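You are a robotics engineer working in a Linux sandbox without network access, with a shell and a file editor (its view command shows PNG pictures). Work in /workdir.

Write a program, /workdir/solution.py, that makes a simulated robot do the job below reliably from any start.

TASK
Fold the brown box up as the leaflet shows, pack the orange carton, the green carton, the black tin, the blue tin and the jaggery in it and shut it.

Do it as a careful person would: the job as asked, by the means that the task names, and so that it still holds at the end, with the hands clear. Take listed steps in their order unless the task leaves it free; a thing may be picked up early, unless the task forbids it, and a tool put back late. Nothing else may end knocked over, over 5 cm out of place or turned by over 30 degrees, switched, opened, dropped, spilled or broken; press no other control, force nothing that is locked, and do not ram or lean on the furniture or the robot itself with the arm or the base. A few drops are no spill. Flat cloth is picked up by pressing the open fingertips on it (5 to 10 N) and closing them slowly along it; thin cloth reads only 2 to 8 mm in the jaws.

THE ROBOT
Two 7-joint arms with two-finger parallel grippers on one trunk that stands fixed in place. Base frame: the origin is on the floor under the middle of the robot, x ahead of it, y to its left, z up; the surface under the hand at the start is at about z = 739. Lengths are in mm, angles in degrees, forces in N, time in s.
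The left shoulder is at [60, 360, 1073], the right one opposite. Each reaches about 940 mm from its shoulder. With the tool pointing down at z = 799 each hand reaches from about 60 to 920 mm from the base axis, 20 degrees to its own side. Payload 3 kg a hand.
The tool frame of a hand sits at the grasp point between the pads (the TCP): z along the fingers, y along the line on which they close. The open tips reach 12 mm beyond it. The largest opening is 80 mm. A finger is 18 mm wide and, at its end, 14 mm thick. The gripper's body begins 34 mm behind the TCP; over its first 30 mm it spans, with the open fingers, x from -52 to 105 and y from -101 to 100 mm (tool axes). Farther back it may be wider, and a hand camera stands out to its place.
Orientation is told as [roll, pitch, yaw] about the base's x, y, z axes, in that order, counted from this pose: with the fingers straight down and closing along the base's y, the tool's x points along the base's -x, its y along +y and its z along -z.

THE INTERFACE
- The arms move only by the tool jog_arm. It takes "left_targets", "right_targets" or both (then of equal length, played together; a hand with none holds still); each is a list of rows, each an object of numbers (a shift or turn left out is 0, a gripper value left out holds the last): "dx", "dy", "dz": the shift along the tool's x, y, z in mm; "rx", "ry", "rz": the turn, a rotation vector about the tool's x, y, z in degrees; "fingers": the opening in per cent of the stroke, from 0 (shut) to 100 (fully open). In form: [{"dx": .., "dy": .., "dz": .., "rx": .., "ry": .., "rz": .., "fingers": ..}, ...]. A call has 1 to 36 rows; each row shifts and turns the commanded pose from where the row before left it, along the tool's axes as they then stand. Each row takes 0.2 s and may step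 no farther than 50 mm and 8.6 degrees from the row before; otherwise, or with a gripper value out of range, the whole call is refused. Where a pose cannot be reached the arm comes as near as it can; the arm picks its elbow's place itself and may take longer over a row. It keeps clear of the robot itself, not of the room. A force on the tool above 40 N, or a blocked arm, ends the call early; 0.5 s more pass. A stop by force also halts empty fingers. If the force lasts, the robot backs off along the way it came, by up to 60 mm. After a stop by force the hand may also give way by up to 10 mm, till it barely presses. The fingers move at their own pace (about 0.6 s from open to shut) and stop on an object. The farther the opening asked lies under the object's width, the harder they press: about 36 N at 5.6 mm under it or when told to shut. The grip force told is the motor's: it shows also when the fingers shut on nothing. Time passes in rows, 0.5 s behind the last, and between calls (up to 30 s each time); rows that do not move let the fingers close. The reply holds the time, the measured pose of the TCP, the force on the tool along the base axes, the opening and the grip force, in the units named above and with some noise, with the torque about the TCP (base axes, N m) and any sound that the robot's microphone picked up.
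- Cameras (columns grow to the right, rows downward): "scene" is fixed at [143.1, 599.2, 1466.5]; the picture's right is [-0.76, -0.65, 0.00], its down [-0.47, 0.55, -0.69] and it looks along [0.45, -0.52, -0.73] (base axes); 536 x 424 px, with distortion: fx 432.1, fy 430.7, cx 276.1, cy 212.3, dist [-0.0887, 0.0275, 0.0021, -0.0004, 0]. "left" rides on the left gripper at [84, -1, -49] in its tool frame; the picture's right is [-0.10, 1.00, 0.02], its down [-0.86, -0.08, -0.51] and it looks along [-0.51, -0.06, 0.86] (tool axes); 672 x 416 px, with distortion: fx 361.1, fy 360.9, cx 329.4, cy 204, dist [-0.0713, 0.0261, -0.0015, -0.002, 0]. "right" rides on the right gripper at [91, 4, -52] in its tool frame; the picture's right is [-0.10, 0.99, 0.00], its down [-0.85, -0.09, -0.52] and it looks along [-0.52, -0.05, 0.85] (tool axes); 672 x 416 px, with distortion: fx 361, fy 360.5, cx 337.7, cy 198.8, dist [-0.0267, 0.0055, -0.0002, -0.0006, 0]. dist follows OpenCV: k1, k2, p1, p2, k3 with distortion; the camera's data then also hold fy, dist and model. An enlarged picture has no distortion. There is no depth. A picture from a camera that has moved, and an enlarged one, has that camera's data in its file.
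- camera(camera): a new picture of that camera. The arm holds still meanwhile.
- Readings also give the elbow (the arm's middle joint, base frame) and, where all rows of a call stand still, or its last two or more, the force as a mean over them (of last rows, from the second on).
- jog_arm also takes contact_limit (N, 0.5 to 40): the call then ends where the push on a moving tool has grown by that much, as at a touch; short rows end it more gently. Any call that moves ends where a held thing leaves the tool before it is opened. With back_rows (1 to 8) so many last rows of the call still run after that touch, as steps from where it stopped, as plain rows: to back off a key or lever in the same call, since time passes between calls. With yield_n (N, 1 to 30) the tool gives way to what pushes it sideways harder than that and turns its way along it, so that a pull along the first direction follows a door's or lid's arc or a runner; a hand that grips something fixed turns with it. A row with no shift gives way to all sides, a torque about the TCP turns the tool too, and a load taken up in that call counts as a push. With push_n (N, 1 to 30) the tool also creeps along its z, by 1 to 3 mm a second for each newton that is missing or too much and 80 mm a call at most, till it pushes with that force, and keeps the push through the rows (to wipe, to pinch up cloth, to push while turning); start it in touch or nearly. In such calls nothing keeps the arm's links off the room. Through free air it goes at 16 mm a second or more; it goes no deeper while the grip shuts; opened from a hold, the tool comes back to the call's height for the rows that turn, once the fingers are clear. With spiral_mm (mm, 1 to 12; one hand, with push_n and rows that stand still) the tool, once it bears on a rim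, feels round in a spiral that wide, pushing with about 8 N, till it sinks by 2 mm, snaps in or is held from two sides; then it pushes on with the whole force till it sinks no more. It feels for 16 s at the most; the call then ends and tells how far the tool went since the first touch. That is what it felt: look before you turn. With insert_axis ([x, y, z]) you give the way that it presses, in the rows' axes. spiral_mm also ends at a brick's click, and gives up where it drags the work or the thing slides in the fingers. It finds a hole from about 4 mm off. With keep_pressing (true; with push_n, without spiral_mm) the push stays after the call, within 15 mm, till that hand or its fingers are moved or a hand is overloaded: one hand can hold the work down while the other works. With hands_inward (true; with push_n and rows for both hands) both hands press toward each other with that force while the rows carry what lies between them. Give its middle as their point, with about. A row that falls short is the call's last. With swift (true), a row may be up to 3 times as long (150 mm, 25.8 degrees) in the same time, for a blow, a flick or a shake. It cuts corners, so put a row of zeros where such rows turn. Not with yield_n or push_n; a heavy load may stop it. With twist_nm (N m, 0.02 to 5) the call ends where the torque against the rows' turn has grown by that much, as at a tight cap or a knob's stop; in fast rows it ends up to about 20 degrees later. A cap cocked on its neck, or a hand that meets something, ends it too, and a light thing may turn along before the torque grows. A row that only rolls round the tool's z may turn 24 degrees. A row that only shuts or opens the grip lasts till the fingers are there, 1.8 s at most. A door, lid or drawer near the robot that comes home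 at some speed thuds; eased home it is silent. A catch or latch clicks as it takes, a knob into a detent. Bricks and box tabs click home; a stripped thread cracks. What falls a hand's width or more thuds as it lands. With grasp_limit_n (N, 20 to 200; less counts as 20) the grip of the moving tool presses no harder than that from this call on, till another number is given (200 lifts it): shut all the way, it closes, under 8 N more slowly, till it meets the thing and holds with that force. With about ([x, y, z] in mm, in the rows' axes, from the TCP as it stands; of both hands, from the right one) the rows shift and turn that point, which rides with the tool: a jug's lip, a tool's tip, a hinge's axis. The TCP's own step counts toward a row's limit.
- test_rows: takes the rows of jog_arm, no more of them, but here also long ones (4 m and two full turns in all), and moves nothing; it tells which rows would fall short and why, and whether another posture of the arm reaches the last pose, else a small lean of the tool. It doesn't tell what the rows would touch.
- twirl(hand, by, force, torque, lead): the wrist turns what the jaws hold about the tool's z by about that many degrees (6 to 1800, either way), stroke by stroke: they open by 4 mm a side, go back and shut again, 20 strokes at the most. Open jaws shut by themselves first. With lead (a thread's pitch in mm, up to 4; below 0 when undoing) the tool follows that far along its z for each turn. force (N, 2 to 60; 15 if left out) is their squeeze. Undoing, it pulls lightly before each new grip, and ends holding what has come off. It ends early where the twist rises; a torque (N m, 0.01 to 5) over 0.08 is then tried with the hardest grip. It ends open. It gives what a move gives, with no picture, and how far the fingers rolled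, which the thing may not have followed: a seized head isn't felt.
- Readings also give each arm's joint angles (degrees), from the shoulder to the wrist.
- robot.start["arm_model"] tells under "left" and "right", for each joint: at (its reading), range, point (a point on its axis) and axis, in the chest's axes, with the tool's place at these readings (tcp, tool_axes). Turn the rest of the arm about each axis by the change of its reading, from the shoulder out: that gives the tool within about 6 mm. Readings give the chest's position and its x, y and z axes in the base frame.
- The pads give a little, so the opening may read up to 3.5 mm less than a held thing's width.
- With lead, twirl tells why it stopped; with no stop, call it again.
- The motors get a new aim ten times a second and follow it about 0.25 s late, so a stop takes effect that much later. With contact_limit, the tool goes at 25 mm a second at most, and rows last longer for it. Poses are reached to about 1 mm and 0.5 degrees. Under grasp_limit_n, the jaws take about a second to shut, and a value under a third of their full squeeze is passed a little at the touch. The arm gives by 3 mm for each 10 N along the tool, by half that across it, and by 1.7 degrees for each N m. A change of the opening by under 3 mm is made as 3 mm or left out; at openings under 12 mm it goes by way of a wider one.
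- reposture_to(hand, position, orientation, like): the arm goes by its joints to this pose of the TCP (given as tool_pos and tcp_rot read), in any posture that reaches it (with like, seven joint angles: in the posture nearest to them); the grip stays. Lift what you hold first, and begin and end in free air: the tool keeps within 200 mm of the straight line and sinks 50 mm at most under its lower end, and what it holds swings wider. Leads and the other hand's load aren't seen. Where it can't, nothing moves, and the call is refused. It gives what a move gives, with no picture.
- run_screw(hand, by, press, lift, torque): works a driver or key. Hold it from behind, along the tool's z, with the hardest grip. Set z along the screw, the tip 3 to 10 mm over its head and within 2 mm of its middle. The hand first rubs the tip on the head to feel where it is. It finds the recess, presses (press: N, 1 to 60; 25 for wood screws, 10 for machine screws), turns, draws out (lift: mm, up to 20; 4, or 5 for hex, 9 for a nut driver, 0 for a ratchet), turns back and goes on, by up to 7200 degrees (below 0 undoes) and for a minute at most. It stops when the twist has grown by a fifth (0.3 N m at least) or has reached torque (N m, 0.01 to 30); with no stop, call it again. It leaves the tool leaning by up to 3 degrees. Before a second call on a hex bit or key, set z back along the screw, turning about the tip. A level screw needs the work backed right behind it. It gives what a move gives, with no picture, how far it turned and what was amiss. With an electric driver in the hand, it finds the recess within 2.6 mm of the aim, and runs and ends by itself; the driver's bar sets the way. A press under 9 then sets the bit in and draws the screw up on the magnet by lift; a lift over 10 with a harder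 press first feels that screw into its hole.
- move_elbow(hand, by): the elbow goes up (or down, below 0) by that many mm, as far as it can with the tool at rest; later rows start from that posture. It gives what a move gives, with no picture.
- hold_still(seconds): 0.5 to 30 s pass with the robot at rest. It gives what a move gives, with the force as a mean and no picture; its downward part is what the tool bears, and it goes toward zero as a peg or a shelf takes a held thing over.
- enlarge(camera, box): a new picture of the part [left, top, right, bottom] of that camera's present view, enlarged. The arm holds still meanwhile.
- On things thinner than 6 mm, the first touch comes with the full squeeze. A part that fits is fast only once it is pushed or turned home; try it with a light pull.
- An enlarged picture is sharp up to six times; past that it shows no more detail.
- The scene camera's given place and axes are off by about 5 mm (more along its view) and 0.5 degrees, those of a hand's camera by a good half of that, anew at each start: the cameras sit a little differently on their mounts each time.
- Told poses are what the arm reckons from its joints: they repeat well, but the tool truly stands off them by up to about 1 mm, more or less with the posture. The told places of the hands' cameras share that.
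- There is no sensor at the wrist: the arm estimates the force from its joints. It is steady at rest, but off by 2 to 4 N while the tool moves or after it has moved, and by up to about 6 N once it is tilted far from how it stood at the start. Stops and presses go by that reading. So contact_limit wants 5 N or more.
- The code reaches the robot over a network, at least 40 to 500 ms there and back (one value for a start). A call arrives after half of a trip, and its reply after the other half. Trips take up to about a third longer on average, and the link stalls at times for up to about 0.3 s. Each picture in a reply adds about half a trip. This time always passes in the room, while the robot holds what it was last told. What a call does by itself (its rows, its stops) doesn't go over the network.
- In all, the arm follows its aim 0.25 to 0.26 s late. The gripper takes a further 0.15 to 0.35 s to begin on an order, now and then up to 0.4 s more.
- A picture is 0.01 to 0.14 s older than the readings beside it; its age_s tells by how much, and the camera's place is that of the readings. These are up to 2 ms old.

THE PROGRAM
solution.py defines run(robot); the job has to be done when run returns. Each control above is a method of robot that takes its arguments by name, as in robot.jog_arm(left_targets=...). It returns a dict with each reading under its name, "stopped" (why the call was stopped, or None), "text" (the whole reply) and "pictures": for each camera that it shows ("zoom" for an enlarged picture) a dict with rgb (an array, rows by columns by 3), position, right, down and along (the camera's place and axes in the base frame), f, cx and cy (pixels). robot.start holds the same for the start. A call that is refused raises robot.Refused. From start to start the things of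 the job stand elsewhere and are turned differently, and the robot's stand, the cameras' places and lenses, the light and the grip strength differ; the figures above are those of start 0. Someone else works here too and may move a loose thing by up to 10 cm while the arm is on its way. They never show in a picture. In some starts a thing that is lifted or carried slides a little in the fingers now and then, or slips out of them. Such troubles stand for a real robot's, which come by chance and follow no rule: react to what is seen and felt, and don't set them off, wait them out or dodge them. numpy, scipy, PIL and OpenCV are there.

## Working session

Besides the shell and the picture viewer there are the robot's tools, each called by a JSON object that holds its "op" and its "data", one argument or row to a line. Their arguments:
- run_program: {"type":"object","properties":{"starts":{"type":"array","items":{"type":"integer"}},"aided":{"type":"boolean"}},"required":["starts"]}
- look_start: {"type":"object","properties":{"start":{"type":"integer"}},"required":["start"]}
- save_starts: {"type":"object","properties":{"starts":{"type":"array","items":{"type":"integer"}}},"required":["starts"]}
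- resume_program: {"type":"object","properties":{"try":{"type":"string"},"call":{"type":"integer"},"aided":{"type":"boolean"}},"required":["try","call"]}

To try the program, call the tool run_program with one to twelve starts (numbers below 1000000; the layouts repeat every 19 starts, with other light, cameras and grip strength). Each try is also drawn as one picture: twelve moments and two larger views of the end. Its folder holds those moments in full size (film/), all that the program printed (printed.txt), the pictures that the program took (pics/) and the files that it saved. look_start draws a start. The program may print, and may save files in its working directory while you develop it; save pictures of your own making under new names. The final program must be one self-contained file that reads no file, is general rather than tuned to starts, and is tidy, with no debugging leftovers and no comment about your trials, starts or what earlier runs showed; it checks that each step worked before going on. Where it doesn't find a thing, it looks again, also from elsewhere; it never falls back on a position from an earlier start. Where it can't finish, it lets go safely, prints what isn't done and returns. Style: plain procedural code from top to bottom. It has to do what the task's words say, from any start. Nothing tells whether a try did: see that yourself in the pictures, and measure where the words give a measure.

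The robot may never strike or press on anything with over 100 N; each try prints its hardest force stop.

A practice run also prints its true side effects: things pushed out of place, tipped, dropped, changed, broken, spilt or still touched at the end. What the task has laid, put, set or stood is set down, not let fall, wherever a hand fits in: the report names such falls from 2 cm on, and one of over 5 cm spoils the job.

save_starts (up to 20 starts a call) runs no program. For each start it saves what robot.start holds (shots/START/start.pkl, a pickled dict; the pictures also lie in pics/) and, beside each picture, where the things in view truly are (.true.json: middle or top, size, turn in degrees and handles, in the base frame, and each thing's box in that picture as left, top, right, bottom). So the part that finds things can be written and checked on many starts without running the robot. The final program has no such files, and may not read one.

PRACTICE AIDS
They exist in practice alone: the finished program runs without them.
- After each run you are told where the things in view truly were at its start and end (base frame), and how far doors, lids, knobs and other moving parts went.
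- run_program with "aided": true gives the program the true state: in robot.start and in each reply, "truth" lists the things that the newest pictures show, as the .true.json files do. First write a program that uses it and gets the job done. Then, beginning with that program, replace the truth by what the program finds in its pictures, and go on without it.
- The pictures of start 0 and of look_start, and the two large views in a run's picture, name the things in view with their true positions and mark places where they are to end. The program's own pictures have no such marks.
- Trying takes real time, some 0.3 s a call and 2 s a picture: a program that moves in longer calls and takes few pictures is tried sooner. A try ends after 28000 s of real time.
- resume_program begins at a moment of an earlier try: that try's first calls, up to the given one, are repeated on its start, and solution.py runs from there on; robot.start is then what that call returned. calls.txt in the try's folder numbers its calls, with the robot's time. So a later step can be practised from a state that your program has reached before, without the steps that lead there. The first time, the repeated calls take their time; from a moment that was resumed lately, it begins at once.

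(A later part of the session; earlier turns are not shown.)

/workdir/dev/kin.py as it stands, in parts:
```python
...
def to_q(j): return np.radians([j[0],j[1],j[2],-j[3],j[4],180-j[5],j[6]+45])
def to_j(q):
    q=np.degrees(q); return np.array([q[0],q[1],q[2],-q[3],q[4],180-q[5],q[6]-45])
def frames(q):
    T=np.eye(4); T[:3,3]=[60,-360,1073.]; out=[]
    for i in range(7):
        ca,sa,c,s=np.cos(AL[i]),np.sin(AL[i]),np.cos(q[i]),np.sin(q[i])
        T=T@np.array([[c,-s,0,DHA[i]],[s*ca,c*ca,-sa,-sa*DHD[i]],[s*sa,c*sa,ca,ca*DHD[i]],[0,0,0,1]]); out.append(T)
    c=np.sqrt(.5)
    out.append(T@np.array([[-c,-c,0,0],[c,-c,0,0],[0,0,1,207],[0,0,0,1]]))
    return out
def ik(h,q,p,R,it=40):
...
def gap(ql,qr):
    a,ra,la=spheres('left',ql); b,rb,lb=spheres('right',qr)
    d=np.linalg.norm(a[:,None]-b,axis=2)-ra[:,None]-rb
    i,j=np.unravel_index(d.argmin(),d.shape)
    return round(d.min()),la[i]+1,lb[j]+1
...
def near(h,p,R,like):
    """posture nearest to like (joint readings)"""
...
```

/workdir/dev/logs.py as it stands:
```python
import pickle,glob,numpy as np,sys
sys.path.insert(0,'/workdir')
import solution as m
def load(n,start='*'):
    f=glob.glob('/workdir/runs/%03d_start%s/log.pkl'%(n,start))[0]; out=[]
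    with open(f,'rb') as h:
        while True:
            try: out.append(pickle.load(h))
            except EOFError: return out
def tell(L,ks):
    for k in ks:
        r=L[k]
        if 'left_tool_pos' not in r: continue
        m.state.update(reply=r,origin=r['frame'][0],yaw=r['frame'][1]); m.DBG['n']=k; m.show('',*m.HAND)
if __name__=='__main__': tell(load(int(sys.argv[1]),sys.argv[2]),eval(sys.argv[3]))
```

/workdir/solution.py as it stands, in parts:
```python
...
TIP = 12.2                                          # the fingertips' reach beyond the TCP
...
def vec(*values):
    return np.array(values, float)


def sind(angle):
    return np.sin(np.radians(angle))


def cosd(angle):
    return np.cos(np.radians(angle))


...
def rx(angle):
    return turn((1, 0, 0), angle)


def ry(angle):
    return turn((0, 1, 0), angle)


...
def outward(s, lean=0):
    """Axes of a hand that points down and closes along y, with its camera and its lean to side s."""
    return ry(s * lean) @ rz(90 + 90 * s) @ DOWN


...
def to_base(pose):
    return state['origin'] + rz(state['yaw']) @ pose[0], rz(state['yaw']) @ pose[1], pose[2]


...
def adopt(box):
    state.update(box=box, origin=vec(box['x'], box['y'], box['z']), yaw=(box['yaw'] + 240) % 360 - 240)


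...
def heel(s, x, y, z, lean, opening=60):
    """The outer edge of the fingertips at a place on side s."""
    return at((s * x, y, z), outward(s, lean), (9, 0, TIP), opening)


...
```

View /workdir/pics/a.png

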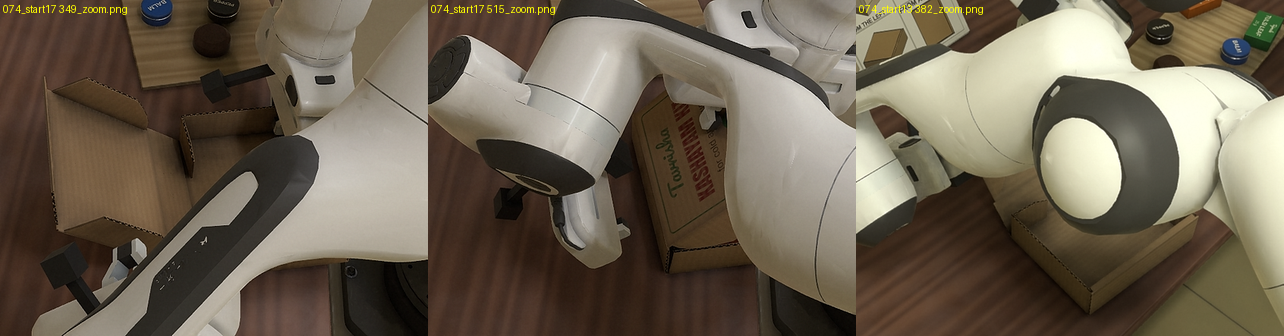

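```bash
cd /workdir && cat > dev/ear.py <<'EOF'
import sys; sys.path.insert(0,'/workdir/dev')
from logs import *
from kin import *
from solution import *
for st,k in ((9,124),(9,144),(5,115),(5,119)):
    r=load(74,st)[k]
    if 'left_joint angles' in r: jl,jr=r['left_joint angles'],r['right_joint angles']; print(st,k,np.round(jl),np.round(jr),gap(to_q(jl),to_q(jr)),frames(to_q(jr))[4][:3,3].round(),frames(to_q(jr))[3][:3,3].round())
corners = np.array([(x, k * y, z) for x in (-9, 9) for k in (-1, 1) for y, z in ((14, TIP), (19, -10))])
def push(angle,lean,hand,s=-1,end=-1):
    along, normal = vec(-s * sind(angle), end * cosd(angle), 0), vec(s * cosd(angle), end * sind(angle), 0)
    axes = ry(s * np.interp(angle, (-30,20,60, 120), (lean,14,14, 0))) @ rx(np.interp(angle, (0, 60, 90, 120), (0, 10, 10, 0)) * (end < 0)) @ outward(hand)
    body = corners @ axes.T
    return (vec(s * 91.5, end * 75.8, np.interp(angle, (0, 90, 130), (7, 8, 12)) - body[:, 2].min())+ (np.interp(angle, (20, 90), (52, 42)) - TIP * axes[:, 2] @ along) * along + (1.5 - (body @ normal).min()) * normal), axes, 0
for g in ((436,189,-74),(446,220,-73),(475,160,-76)):
    adopt(dict(x=g[0],y=g[1],z=745,yaw=g[2])); print(g)
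    for L in ([-52,46,44,126,-44,23,-50],[-93,60,85,126,-80,44,-56]):
        ql,e=near('left',*to_base(heel(-1,108,200,0,15))[:2],L); print(' left',to_j(ql).round())
        for like in ([45,56,36,78,-40,70,-16],[70,45,0,80,0,60,-30],[100,60,-50,80,50,70,-60],[20,75,70,80,-70,80,0]):
            for lean in (14,0):
                q,e=near('right',*to_base(push(-55,lean,1))[:2],like); j=to_j(q).round(); G=[]
                for a in (-55,-30,0,20,40,60,90,120): q,e=ik('right',q,*to_base(push(a,lean,1))[:2]); G.append(gap(ql,q)[0])
                print('  ',j,lean,G)
    for like in ([-93,28,85,142,-42,44,-56],[-100,70,90,160,-90,70,-50]):
        q,e=near('left',*to_base(push(0,14,-1))[:2],like); print(' by left',to_j(q).round(),round(e))
EOF
python dev/ear.py
```

```text
9 124 [-52.  46.  44. 126. -44.  23. -50.] [ 45.  56.  36.  78. -40.  70. -16.] (26, 2, 5) [ 297.  244. 1047.] [ 238. -115. 1196.]
9 144 [-52.  46.  44. 126. -44.  23. -50.] [ 45.  55.  36.  79. -39.  69. -16.] (27, 2, 5) [ 297.  241. 1048.] [ 237. -117. 1200.]
5 115 [-55.  49.  45. 124. -44.  25. -53.] [ 45.  60.  38.  72. -42.  72. -18.] (28, 2, 5) [ 308.  255. 1044.] [ 241. -109. 1177.]
5 119 [-55.  49.  45. 124. -44.  25. -53.] [ 32.  84.  85.  66. -84. 100.  -9.] (21, 5, 8) [ 317.  266. 1099.] [ 285. -125. 1101.]
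(436, 189, -74)
 left [-51.  47.  44. 126. -44.  22. -50.]
   [ 50.  66.  33.  67. -41.  71. -17.] 14 [36, 37, 56, 53, 51, 55, 85, 76]
   [ 41.  61.  37.  82. -42.  51. -15.] 0 [44, 65, 71, 53, 51, 55, 85, 76]
   [ 73.  60.  -3.  69.  -6.  63. -31.] 14 [14, 16, 31, 46, 51, 55, 85, 76]
   [ 68.  53.   1.  84.  -1.  43. -36.] 0 [42, 46, 44, 45, 51, 55, 85, 76]
   [102.  74. -50.  67.  43.  71. -52.] 14 [-11, -8, 4, 14, 23, 35, 44, 44]
   [104.  67. -47.  81.  54.  56. -62.] 0 [-9, -7, 5, 14, 24, 35, 44, 44]
   [ 37.  82.  65.  65. -73.  85.  -9.] 14 [47, 49, 63, 53, 51, 55, 85, 76]
   [ 25.  82.  67.  79. -77.  70.  -6.] 0 [44, 65, 71, 53, 51, 55, 85, 76]
 left [-72.  74.  65. 122. -79.  48. -33.]
   [ 50.  66.  33.  67. -41.  71. -17.] 14 [37, 41, 55, 48, 49, 54, 97, 90]
   [ 41.  61.  37.  82. -42.  51. -15.] 0 [48, 72, 66, 48, 49, 54, 97, 90]
   [ 73.  60.  -3.  69.  -6.  63. -31.] 14 [20, 21, 39, 48, 49, 54, 97, 90]
   [ 68.  53.   1.  84.  -1.  43. -36.] 0 [48, 53, 53, 48, 49, 54, 97, 90]
   [102.  74. -50.  67.  43.  71. -52.] 14 [-2, 2, 9, 14, 23, 35, 59, 55]
   [104.  67. -47.  81.  54.  56. -62.] 0 [2, 6, 16, 14, 24, 35, 59, 55]
   [ 37.  82.  65.  65. -73.  85.  -9.] 14 [45, 54, 55, 48, 49, 54, 97, 90]
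   [ 25.  82.  67.  79. -77.  70.  -6.] 0 [48, 72, 66, 48, 49, 54, 97, 90]
 by left [ 11.  20.  -7. 174. -34. -28. -37.] 53
 by left [ 11.  20.  -7. 174. -34. -28. -37.] 53
(446, 220, -73)
 left [-54.  48.  44. 124. -43.  24. -54.]
   [ 56.  73.  32.  51. -41.  76. -22.] 14 [29, 26, 41, 54, 52, 54, 83, 72]
   [ 45.  66.  36.  71. -41.  55. -19.] 0 [46, 66, 60, 54, 52, 54, 83, 72]
   [ 73.  68.  -3.  53.  -6.  70. -33.] 14 [10, 7, 21, 32, 48, 54, 83, 72]
   [ 69.  59.   1.  73.  -1.  48. -37.] 0 [33, 34, 32, 32, 48, 54, 83, 72]
   [ 95.  79. -50.  51.  43.  77. -48.] 14 [-9, -13, -5, 5, 12, 22, 32, 36]
   [ 99.  71. -46.  70.  52.  60. -59.] 0 [-11, -14, -5, 5, 12, 23, 32, 36]
   [ 46.  85.  64.  49. -73.  88. -16.] 14 [35, 35, 54, 56, 52, 54, 83, 72]
   [ 31.  84.  67.  69. -75.  71. -11.] 0 [46, 66, 74, 56, 52, 54, 83, 72]
 left [-74.  74.  65. 121. -78.  48. -37.]
   [ 56.  73.  32.  51. -41.  76. -22.] 14 [27, 28, 47, 49, 47, 51, 91, 90]
   [ 45.  66.  36.  71. -41.  55. -19.] 0 [45, 69, 67, 49, 47, 51, 91, 90]
   [ 73.  68.  -3.  53.  -6.  70. -33.] 14 [12, 13, 26, 40, 47, 51, 91, 90]
   [ 69.  59.   1.  73.  -1.  48. -37.] 0 [38, 41, 38, 40, 47, 51, 91, 90]
   [ 95.  79. -50.  51.  43.  77. -48.] 14 [-3, -3, 5, 5, 12, 22, 47, 45]
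   [ 99.  71. -46.  70.  52.  60. -59.] 0 [-3, -1, 7, 5, 12, 23, 47, 46]
   [ 46.  85.  64.  49. -73.  88. -16.] 14 [33, 38, 59, 49, 47, 51, 91, 90]
   [ 31.  84.  67.  69. -75.  71. -11.] 0 [45, 69, 67, 49, 47, 51, 91, 90]
 by left [  1.  20.  -5. 174. -37. -26. -42.] 49
 by left [  1.  20.  -5. 174. -37. -26. -42.] 49
(475, 160, -76)
 left [-45.  52.  44. 117. -43.  27. -50.]
   [ 46.  64.  33.  70. -41.  69. -18.] 14 [50, 67, 80, 88, 92, 92, 85, 75]
   [ 37.  60.  36.  84. -42.  50. -17.] 0 [44, 65, 81, 88, 92, 92, 85, 75]
   [ 70.  58.  -4.  72.  -6.  61. -33.] 14 [48, 46, 61, 73, 89, 92, 85, 75]
   [ 65.  52.   1.  86.  -1.  42. -38.] 0 [44, 65, 73, 73, 89, 92, 85, 75]
   [ 99.  73. -51.  70.  44.  70. -55.] 14 [9, 4, 13, 23, 36, 48, 56, 75]
   [101.  66. -47.  83.  54.  56. -65.] 0 [17, 12, 16, 23, 36, 48, 56, 75]
   [ 32.  81.  64.  68. -73.  84. -10.] 14 [50, 67, 80, 88, 92, 92, 85, 75]
   [ 20.  81.  67.  81. -77.  69.  -7.] 0 [44, 65, 81, 88, 92, 92, 85, 75]
 left [-63.  77.  66. 113. -77.  50. -35.]
   [ 46.  64.  33.  70. -41.  69. -18.] 14 [45, 65, 85, 94, 94, 98, 103, 90]
   [ 37.  60.  36.  84. -42.  50. -17.] 0 [47, 70, 88, 94, 94, 98, 103, 90]
   [ 70.  58.  -4.  72.  -6.  61. -33.] 14 [45, 49, 64, 78, 94, 98, 103, 90]
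   [ 65.  52.   1.  86.  -1.  42. -38.] 0 [47, 70, 77, 78, 94, 98, 103, 90]
   [ 99.  73. -51.  70.  44.  70. -55.] 14 [12, 10, 22, 34, 47, 60, 65, 80]
   [101.  66. -47.  83.  54.  56. -65.] 0 [20, 19, 25, 34, 47, 60, 65, 81]
   [ 32.  81.  64.  68. -73.  84. -10.] 14 [45, 65, 85, 94, 94, 98, 103, 90]
   [ 20.  81.  67.  81. -77.  69.  -7.] 0 [47, 70, 88, 94, 94, 98, 103, 90]
 by left [-24.  23.  40. 174.   7. -18. -69.] 0
 by left [-18.  21.  32. 174.  -5. -18. -60.] 0
```

```bash
cd /workdir; ls; wc -l src/*.py; cat mk.sh; cat src/a_motion.py
```

```text
dev
mk.sh
mont.py
pics
runs
shots
solution.py
src
src_old
start0
  259 src/a_motion.py
  250 src/b_vision.py
   62 src/c_things.py
  156 src/d_place.py
   61 src/dbg.py
  161 src/e_tray.py
  155 src/f_lid.py
  143 src/g_pack.py
   59 src/h_run.py
    0 src/r.py
 1306 total
cd /workdir; cat src/[a-h]_*.py src/dbg.py src/r.py > solution.py
"""Folds the mailer box in the leaflet's order, packs the five things into it and shuts it.

Places are in mm in the box's frame: the origin lies on the table under the middle of the box's floor,
x points to its right side, y toward the lid, z up. s is -1 for the left and +1 for the right hand or side.
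A pose is (position, axes, opening); an opening of None leaves the fingers as they are.
"""
import functools
import re

import cv2
import numpy as np
from scipy import ndimage
from scipy.optimize import least_squares
from scipy.spatial.transform import Rotation

LEFT, RIGHT = -1, 1
HAND = {LEFT: 'left', RIGHT: 'right'}
DOWN = np.diag([-1.0, 1.0, -1.0])
TIP = 12.2                                          # the fingertips' reach beyond the TCP
UPRIGHT_POSTURE = {LEFT: [-93, 28, 85, 142, -42, 44, -56], RIGHT: [-19, 20, 51, 128, -23, 42, -52]}  # joint angles that keep the elbows apart
LEVEL_POSTURE = [20, 55, -15, 95, 100, 100, 75]     # joint angles for a hand that points across the box
LOOKOUTS = np.array([(140, 50, 280), (190, 20, 380), (150, 90, 330)])   # where the hands stand to look at the box

SETTING_TIME = 8                                    # how long a crease is held bent, so that it takes a set
LID_SLOPE, FLAP_SLOPE, REST_SLOPE = 55, 82, 48      # how steep the lid stands while its wings and its flap are bent

STAND_FRONT = 210                                   # how far the robot's own stand reaches ahead
MAP_MIDDLE, MAP_CELLS, MAP_PITCH = (600, 130), 100, 5
WORKING_PLACE, WORKING_LEEWAY = (475, 160, -76), (55, 50, 7)    # x, y and turn at which both arms reach all of the box
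RIGHT_HALF = np.array([620, -220])                  # the middle of the table before the right arm
HANDS_ROOM = np.array([(168, -60, 0), (168, 0, 0), (168, 70, 0), (155, -140, 0), (155, 140, 0), (-180, 325, 0), (70, 320, 0)])

# Usual sizes, and the girth at some heights over the foot.
CARTON = dict(round=False, length=70.5, width=42.5, girths={0: 1, 20: 1})
TIN = dict(round=True, length=44, width=44, girths={0: 1, 20: 1})
LUMP = dict(round=True, length=52.5, width=52.5, girths={0: 1, 12: 1, 20: 0.73})
# Colours against the card's, as shade, red over green and blue over green, with their spreads.
THINGS = {'orange carton': dict(CARTON, tint=(-0.22, 0.36, -0.5), spread=(0.35, 0.11, 0.45)),
          'green carton': dict(CARTON, tint=(-0.32, -0.7, -0.27), spread=(0.35, 0.22, 0.22)),
          'black tin': dict(TIN, tint=(-0.9, -0.13, 0.2), spread=(0.4, 0.07, 0.17)),
          'blue tin': dict(TIN, tint=(-0.27, -0.65, 0.84), spread=(0.35, 0.27, 0.22)),
          'jaggery': dict(LUMP, tint=(-0.68, 0.07, 0.13), spread=(0.28, 0.07, 0.13))}
ON_BOARD, ELSEWHERE = 8, 3                          # heights on which a thing lies

PLACE = ('x', 'y', 'yaw')
DIRECTIONS = 12
FAINT_EDGE = 0.012

state = {'mounts': {s: np.zeros(6) for s in HAND}}


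# ---------------------------------------------------------------- geometry

def vec(*values):
    return np.array(values, float)


def sind(angle):
    return np.sin(np.radians(angle))


def cosd(angle):
    return np.cos(np.radians(angle))


def turn(axis, angle):
    return cv2.Rodrigues(vec(*axis) * np.radians(angle))[0]


def rx(angle):
    return turn((1, 0, 0), angle)


def ry(angle):
    return turn((0, 1, 0), angle)


def rz(angle):
    return turn((0, 0, 1), angle)


def ramp(first, last, step):
    return np.linspace(first, last, int(np.ceil(abs(last - first) / step)) + 1)


def at(place, axes, point=(0, 0, 0), opening=None):
    """The pose that puts a point of the tool at a place."""
    return vec(*place) - axes @ vec(*point), axes, opening


def about(pivot, rotation, pose):
    return vec(*pivot) + rotation @ (pose[0] - vec(*pivot)), rotation @ pose[1], pose[2]


def shifted(pose, x=0, y=0, z=0):
    return pose[0] + vec(x, y, z), pose[1], pose[2]


def with_opening(pose, opening):
    return pose[0], pose[1], opening


def outward(s, lean=0):
    """Axes of a hand that points down and closes along y, with its camera and its lean to side s."""
    return ry(s * lean) @ rz(90 + 90 * s) @ DOWN


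def on_face(angle, radius):
    """Along and across the flat card: a point on the outer face of a panel that is bent by angle."""
    return radius * cosd(angle) + 1.5 * sind(angle), radius * sind(angle) - 1.5 * cosd(angle)


def shoulder(s):
    return vec(60, -360 * s)


def to_base(pose):
    return state['origin'] + rz(state['yaw']) @ pose[0], rz(state['yaw']) @ pose[1], pose[2]


def to_box(pose):
    return rz(-state['yaw']) @ (pose[0] - state['origin']), rz(-state['yaw']) @ pose[1], pose[2]


# ---------------------------------------------------------------- motion

def require(condition, trouble):
    if not condition:
        raise RuntimeError(trouble)


def call(control, **arguments):
    reply = getattr(state['robot'], control)(**arguments)
    if 'left_tool_pos' in reply:
        state['reply'] = reply
    state['clicks'] += sum(line.count('click') for line in reply['text'].split('\n') if line.startswith('heard'))
    return reply


def reading(s, name):
    return np.array(state['reply'][HAND[s] + '_' + name], float)


def measured(s):
    axes = Rotation.from_euler('xyz', reading(s, 'tcp_rot'), degrees=True).as_matrix() @ DOWN
    return to_box((reading(s, 'tool_pos'), axes, None))


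def aim(s):
    return to_box(state['aim'][s])


def cut_up(ways, step, swing):
    """Cuts the ways of the hands into equally many short steps."""
    steps, now = {s: [] for s in ways}, {s: aim(s) for s in ways}
    for k in range(max(map(len, ways.values()))):
        goal = {s: way[min(k, len(way) - 1)] for s, way in ways.items()}
        shift = {s: goal[s][0] - now[s][0] for s in ways}
        spin = {s: Rotation.from_matrix(now[s][1].T @ goal[s][1]).as_rotvec(degrees=True) for s in ways}
        count = 1 + int(max(max(np.linalg.norm(shift[s]) / step, np.linalg.norm(spin[s]) / swing) for s in ways) * 0.999)
        for s in ways:
            steps[s] += [(now[s][0] + shift[s] * part, now[s][1] @ turn(spin[s], part), goal[s][2])
                         for part in np.arange(1, count + 1) / count]
        now = goal
    return steps


def as_rows(start, steps):
    rows = []
    for (place, axes, _), (next_place, next_axes, opening) in zip([start] + steps, steps):
        change = np.r_[axes.T @ (next_place - place), Rotation.from_matrix(axes.T @ next_axes).as_rotvec(degrees=True)]
        rows.append(dict(zip(('dx', 'dy', 'dz', 'rx', 'ry', 'rz'), change.tolist())))
        if opening is not None:
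            rows[-1]['fingers'] = float(np.clip(opening / 0.8, 0, 100))
    return rows


def move_hands(ways, step=40, swing=8, rewind=1, **options):
    """Moves the hands along their ways. Returns False where a touch that was asked for, or a lost load, ended the move.

    Where card slips from between the fingers, the hands take up their ways again rewind steps earlier.
    """
    ways = {s: way if isinstance(way, list) else [way] for s, way in ways.items()}
    for _ in range(30):
        ways = cut_up(ways, step, swing)
        count = max(map(len, ways.values()))
        reply = call('jog_arm', **{HAND[s] + '_targets': as_rows(aim(s), ways[s][:36]) for s in ways}, **options)
        short = re.findall(r'(\w+) hand out of reach.*row (\d+).*short by ([\d.]+) mm and ([\d.]+) deg', reply['text'])
        done = min(int(short[0][1]) if short else 36, count)
        for s in ways:
            state['aim'][s] = to_base(ways[s][done - 1])
        for hand, _, distance, angle in short:
            s = LEFT if hand == 'left' else RIGHT
            state['aim'][s] = to_base(measured(s))
            require(float(distance) < 15 and float(angle) < 8, 'a pose is out of reach')
        if reply['stopped']:
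            # A stop makes both hands give way, so the hand at rest is sent back to its place too.
            for s in HAND:
                ways.setdefault(s, [with_opening(aim(s), None)] * count)
                state['aim'][s] = to_base(measured(s))
            slipped = 'left the tool' in reply['stopped']
            require(slipped or 'contact_limit' in options, reply['stopped'])
            if rewind is None or not slipped:
                return False
            done = min(int(re.search(r'row (\d+)', reply['stopped'] + ' row 36').group(1)), done)
            done, rewind = max(0, done - rewind), rewind // 2
        if done == count:
            return True
        ways = {s: way[done:] for s, way in ways.items()}
    raise RuntimeError('a move keeps being cut short')


def move(s, way, **options):
    return move_hands({s: way}, **options)


def set_fingers(s, opening, **options):
    move(s, with_opening(aim(s), opening), **options)
    return float(reading(s, 'opening'))


def wait(seconds):
    call('hold_still', seconds=seconds)


def repose(s, pose, posture):
    """Takes the arm by its joints to a pose in free air."""
    place, axes, _ = to_base(pose)
    angles = Rotation.from_matrix(axes @ DOWN).as_euler('xyz', degrees=True)
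    call('reposture_to', hand=HAND[s], position=place.tolist(), orientation=angles.tolist(), like=posture)
    state['aim'][s] = to_base(pose)


def raised(pose, height):
    return shifted(pose, z=max(0, height - pose[0][2]))


def reach(s, pose, height=110):
    """Goes up, across at a safe height and slowly down to a pose."""
    move(s, [raised(with_opening(aim(s), None), height), raised(pose, height)])
    move(s, pose, step=15)


def take_posture(s, posture=None):
    """Takes a hand beside the box, pointing down, and swings its elbow outward."""
    beside = to_box((vec(520, state['origin'][1] - s * 240, state['origin'][2] + 170), rz(-80) @ outward(s), 80))
    move(s, (beside[0], aim(s)[1], 80) if aim(s)[1][2, 2] > -0.5 else beside)
    repose(s, beside, posture or UPRIGHT_POSTURE[s])


def withdraw(s):
    """Lifts a hand out of the work and takes it to where its camera overlooks the box."""
    here = with_opening(aim(s), None)
    if here[0][2] < 270:
        move(s, [shifted(here, z=10), shifted(here, z=25), raised(shifted(here, z=25), 130)])
        take_posture(s)
        move(s, [raised(aim(s), 240), (LOOKOUTS[0] * (s, 1, 1), outward(s), 80)])
```

```bash
cd /workdir; cat src/b_vision.py
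```

```text
# ---------------------------------------------------------------- pictures

def ridges(energy, across, along):
    """How strongly a line runs through each pixel, for each of DIRECTIONS directions."""
    y, x = np.mgrid[-9:10, -9:10]
    maps = []
    for angle in np.arange(DIRECTIONS) * 180 / DIRECTIONS:
        side = (y * cosd(angle) - x * sind(angle)) / across
        bell = np.exp(-(side ** 2 + ((x * cosd(angle) + y * sind(angle)) / along) ** 2) / 2)
        kernel = bell * ((side ** 2 * bell).sum() / bell.sum() - side ** 2)
        maps.append(cv2.filter2D(energy, -1, kernel / kernel[kernel > 0].sum()))
    return np.maximum(maps, 0)


def direction_of(tangents):
    return np.rint(np.arctan2(tangents[..., 1], tangents[..., 0]) / np.pi * DIRECTIONS).astype(int) % DIRECTIONS


def edge_energy(rgb):
    shades = cv2.GaussianBlur(np.log(rgb + 25), (0, 0), 0.6)
    slopes = cv2.Sobel(shades, -1, 1, 0) ** 2 + cv2.Sobel(shades, -1, 0, 1) ** 2
    return np.nan_to_num(np.sqrt(slopes.mean(axis=2)) / 8)


def as_view(s, picture):
    """A hand camera's picture with its edges marked, and with the hand's own fingers blanked out."""
    view = dict(picture, hand=s, rgb=np.full(np.shape(picture['rgb']), np.nan, np.float32))
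    view['rgb'][1:-1, 1:-1] = picture['rgb'][1:-1, 1:-1]
    place, axes, _ = to_base(measured(s))
    for k in (-1, 1):
        finger = [(x, k * (reading(s, 'opening') / 2 + y), z) for x in (-11, 11) for y, z in ((-3, 14), (18, 14), (-3, -25), (34, -25))]
        cv2.fillConvexPoly(view['rgb'], cv2.convexHull(project(view, place + finger @ axes.T).astype(np.int32)), (np.nan,) * 3)
    view['energy'] = edge_energy(view['rgb'])
    view['ridges'] = ridges(view['energy'], 1.8, 4)
    view['rgb'] = cv2.GaussianBlur(view['rgb'], (9, 9), 0.8)
    return view


def look_from(poses, **options):
    move_hands(poses, **options)
    return [as_view(s, call('camera', camera=HAND[s])['pictures'][HAND[s]]) for s in poses]


def camera_pose(view):
    """The camera's place and axes, corrected for how it truly sits on its mount."""
    error = state['mounts'][view['hand']]
    axes = np.array([view['right'], view['down'], view['along']], float).T
    return view['position'] + axes @ error[:3], axes @ turn(error[3:], 1)


def project(view, points):
    """Columns and rows of points in the base frame; far outside the picture for what lies beside or behind the camera."""
    eye, axes = camera_pose(view)
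    local = (points - eye) @ axes
    x, y = (local[..., k] / np.maximum(local[..., 2], 1) for k in (0, 1))
    k1, k2, p1, p2, k3 = view.get('dist', np.zeros(5))
    r2 = np.minimum(x * x + y * y, 2)
    stretch = 1 + r2 * (k1 + r2 * (k2 + r2 * k3))
    return np.stack([view['cx'] + view['f'] * (x * stretch + 2 * p1 * x * y + p2 * (r2 + 2 * x * x)),
                     view['cy'] + view.get('fy', view['f']) * (y * stretch + 2 * p2 * x * y + p1 * (r2 + 2 * y * y))], axis=-1)


def in_picture(view, pixels):
    columns, rows = np.moveaxis(np.clip(pixels, 0, np.subtract(view['energy'].shape[::-1], 1)).astype(int), -1, 0)
    return np.isfinite(view['rgb'][rows, columns, 0])


def level_grid(middle, z, cells, pitch):
    """Points of a level square in the base frame; its columns run along x and its rows along y."""
    rows, columns = np.mgrid[-cells:cells + 1, -cells:cells + 1] * pitch
    return np.stack([middle[0] + columns, middle[1] + rows, np.full(rows.shape, z)], axis=-1)


def from_above(view, image, grid, outside=0):
    pixels = np.clip(project(view, grid), -100, 5000).astype(np.float32)
    return cv2.remap(image, pixels, None, cv2.INTER_LINEAR, borderValue=(outside,) * 3)


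def certainty(ridge):
    return ridge ** 2 / (ridge ** 2 + FAINT_EDGE ** 2)


def line_scores(maps, offsets, tangents, rim):
    """For each cell of ridge maps, less a rim, how well an outline matches that is laid about that cell."""
    size = len(maps[0]) - 2 * rim
    score = np.zeros((size, size), np.float32)
    for (column, row, _), direction in zip(np.rint(offsets).astype(int) + rim, direction_of(tangents)):
        score += maps[direction, row:row + size, column:column + size]
    return score


def edge_profiles(view, points, tangents, offsets):
    """The pixels of an edge's points, the picture's directions across it and the ridge at some offsets across it."""
    pixels = project(view, points)
    along = project(view, points + tangents) - pixels
    across = along[:, ::-1] * (-1, 1) / (np.linalg.norm(along, axis=1, keepdims=True) + 1e-9)
    spots = pixels[:, None] + across[:, None] * np.asarray(offsets)[:, None]
    layers = np.broadcast_to(direction_of(along)[:, None], spots.shape[:2])
    return pixels, across, ndimage.map_coordinates(view['ridges'], [layers, spots[..., 1], spots[..., 0]], order=1)


# ---------------------------------------------------------------- the box's shape

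def cut_pattern():
    """Each panel's parent and its outline on the flat blank, which begins and ends on its crease."""
    def mirrored(*half):
        return list(half) + [(-x, y) for x, y in half[::-1]]

    panels = {'floor': (None, mirrored((91.5, -79), (91.5, 79))),
              'front wall': ('floor', mirrored((93, -79), (93, -128.8))),
              'wall top': ('front wall', mirrored((90, -128.8), (90, -135.3))),
              'inner wall': ('wall top', mirrored((88.5, -135.3), (88.5, -183.6), (68, -183.6), (68, -186.5), (33.5, -186.5), (33.5, -183.6))),
              'back wall': ('floor', mirrored((91.3, 79), (91.3, 129.2))),
              'lid': ('back wall', mirrored((87, 129.2), (87, 277.3))),
              'lid flap': ('lid', mirrored((81, 277.3), (69.7, 318.5)))}
    wing = np.array([(87, 137), (94, 138), (103, 143.5), (111.5, 152), (120, 165), (128, 182.5), (128, 255), (87, 271)])
    ear = np.array([(94.5, 75.8), (94.5, 135), (129.7, 135), (139.4, 116), (139.4, 75.8)])
    for s, side in HAND.items():
        panels[side + ' side'] = 'floor', np.array([(91.5, -75.8), (141.7, -75.8), (141.7, 75.8), (91.5, 75.8)]) * (s, 1)
        panels[side + ' front ear'] = side + ' side', ear * (s, -1)
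        panels[side + ' back ear'] = side + ' side', ear * (s, 1)
        panels[side + ' lid wing'] = 'lid', wing * (s, 1)
    return {name: (parent, np.array([(x, y, 1.5) for x, y in outline])) for name, (parent, outline) in panels.items()}


def chart_cell(points):
    """Where points of the flat blank lie in its chart of half millimetres."""
    return np.clip(np.rint(points[..., :2] * 2 + 400), 0, 1099).astype(np.int32)


@functools.cache
def box_model():
    """The panels with their creases, a chart that tells the panel at each point, and points along all edges."""
    panels, chart, edges = [], np.full((1100, 1100), 255, np.uint8), []
    for index, (name, (parent, outline)) in enumerate(cut_pattern().items()):
        cv2.fillPoly(chart, [chart_cell(outline)], index)
        sense = np.sign(cv2.contourArea(outline[:, :2].astype(np.float32), oriented=True))
        for k, (first, last) in enumerate(zip(np.roll(outline, 1, axis=0), outline)):
            length = np.linalg.norm(last - first)
            tangent, count = sense * (last - first) / length, int(length / 9)
            if k == 0:
                panels.append((name, parent, first, tangent))
            edges += [(index, k == 0, first + (last - first) * (n + 0.5) / count, tangent) for n in range(count)]
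    owner, crease, points, tangents = map(np.array, zip(*edges))
    beyond = chart_cell(points + np.cross(tangents, (0, 0, 0.8)))
    used = (owner > 0) & (crease | (chart[beyond[:, 1], beyond[:, 0]] == 255))
    return panels, chart, owner[used], crease[used], points[used], tangents[used]


def panel_frames(box):
    """The turn and the shift that take each panel from the flat blank to its place in the base frame."""
    frames = {None: (rz(box['yaw']), vec(box['x'], box['y'], box['z']))}
    for name, parent, pivot, axis in box_model()[0]:
        axes = frames[parent][0] @ turn(axis, box.get(name, 0))
        frames[name] = axes, frames[parent][1] + (frames[parent][0] - axes) @ pivot
    return map(np.array, zip(*list(frames.values())[1:]))


def box_edges(box, views):
    """For each view, the points and the directions of the box's edges as its camera sees them."""
    panels, _, owner, crease, flat, tangents = box_model()
    axes, shifts = panel_frames(box)
    half = vec(*[box.get(panel[0], 0) for panel in panels])[owner, None] / 2
    points = np.einsum('nij,nj->ni', axes[owner], flat) + shifts[owner]
    tangents, normals = np.einsum('nij,nj->ni', axes[owner], tangents), axes[owner, :, 2]
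    outwards = np.cross(tangents, normals)
    for view in views:
        rays = camera_pose(view)[0] - points
        near_face = np.sign((rays * normals).sum(axis=1)) * ((rays * outwards).sum(axis=1) < 0)
        yield points + 1.5 * np.where(crease[:, None], sind(half) * outwards - cosd(half) * normals, near_face[:, None] * normals), tangents


def showing(box, view, points):
    """Which of the edges' points are neither hidden by a panel nor on a crease too flat to show."""
    panels, chart, owner, crease = box_model()[:4]
    axes, shifts = panel_frames(box)
    starts = (points - shifts[:, None]) @ axes
    rays = (camera_pose(view)[0] - points) @ axes
    part = (1.5 - starts[..., 2]) / (rays[..., 2] + 1e-9)
    cells = chart_cell(starts + part[..., None] * rays)
    hidden = (part > 0.001) & (part < 1) & (chart[cells[..., 1], cells[..., 0]] == np.arange(len(panels))[:, None])
    bent = vec(*[box.get(panel[0], 0) for panel in panels])[owner] > 40
    return in_picture(view, project(view, points)) & ~hidden.any(axis=0) & (bent | ~crease)


def edge_marks(box, views):
    """How surely each edge point that should show is there in the pictures."""
    marks = []
    for view, (points, tangents) in zip(views, box_edges(box, views)):
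        seen = showing(box, view, points)
        marks.append(certainty((edge_profiles(view, points[seen], tangents[seen], (-1.5, 0, 1.5))[2] * (0.6, 1, 0.6)).max(axis=1)))
    return np.concatenate(marks)


def merit(box, views):
    return (edge_marks(box, views) - 0.35).sum()


def search_box(box, views, span, swing):
    """The place within span and the turn within swing at which the box's level edges match the pictures best."""
    pitch, rim = 2.5, 140
    cells = int(span / pitch)
    home = vec(box['x'], box['y'], box['z'])
    samples = []
    for view, (points, tangents) in zip(views, box_edges(box, views)):
        seen = (showing(box, view, points) | ~in_picture(view, project(view, points))) & (np.abs(tangents[:, 2]) < 0.4)
        levels = np.rint((points[:, 2] - home[2] - 2) / 8)
        for level in np.unique(levels[seen]):
            chosen = seen & (levels == level)
            if chosen.sum() > 5:
                grid = level_grid(home, points[chosen, 2].mean(), cells + rim, pitch)
                maps = certainty(ridges(from_above(view, cv2.GaussianBlur(view['energy'], (0, 0), 1), grid), 1.4, 3))
                samples.append((maps, (points[chosen] - home) / pitch, tangents[chosen]))
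    best = -1, box
    for angle in ramp(-swing, swing, 1):
        score = sum(line_scores(maps, offsets @ rz(angle).T, tangents @ rz(angle).T, rim) for maps, offsets, tangents in samples)
        _, top, _, (column, row) = cv2.minMaxLoc(score)
        if top > best[0]:
            best = top, dict(box, x=home[0] + (column - cells) * pitch, y=home[1] + (row - cells) * pitch, yaw=box['yaw'] + angle)
    return best[1]


def fit_box(box, views, free, spans=(5, 3, 2), cameras=()):
    """Draws the box's edges onto those in the pictures by its free values, and by the named cameras' mounts."""
    def unpack(values):
        state['mounts'].update(zip(cameras, values[len(free):].reshape(-1, 6)))
        return dict(box, **dict(zip(free, values)))

    def misses(values):
        edges = box_edges(unpack(values), views)
        gaps = np.concatenate([((project(view, points[seen]) - targets) * pull).sum(axis=1)
                               for view, (points, _), (seen, targets, pull) in zip(views, edges, matches)])
        return np.r_[span / 2 * np.arctan(2 * gaps / span), (values - usual) / leeway]

    values = np.concatenate([[box[name] for name in free]] + [state['mounts'][s] for s in cameras])
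    usual = np.r_[values[:len(free)], np.zeros(6 * len(cameras))]
    leeway = np.r_[np.full(len(free), 6), (8, 8, 8, 1, 1, 1) * len(cameras)]
    for span in spans:
        offsets, matches, guess = ramp(-span, span, 0.25), [], unpack(values)
        for view, (points, tangents) in zip(views, box_edges(guess, views)):
            seen = showing(guess, view, points)
            pixels, across, profiles = edge_profiles(view, points[seen], tangents[seen], offsets)
            peaks = profiles.max(axis=1, keepdims=True)
            crests = np.maximum(profiles - 0.7 * peaks, 1e-9)
            weights = certainty(peaks) * (peaks > profiles[:, [0, -1]].max(axis=1, keepdims=True))
            matches.append((seen, pixels + across * (crests @ offsets / crests.sum(axis=1))[:, None], across * weights))
        values = least_squares(misses, values, x_scale=leeway, max_nfev=6).x
    return unpack(values)
```

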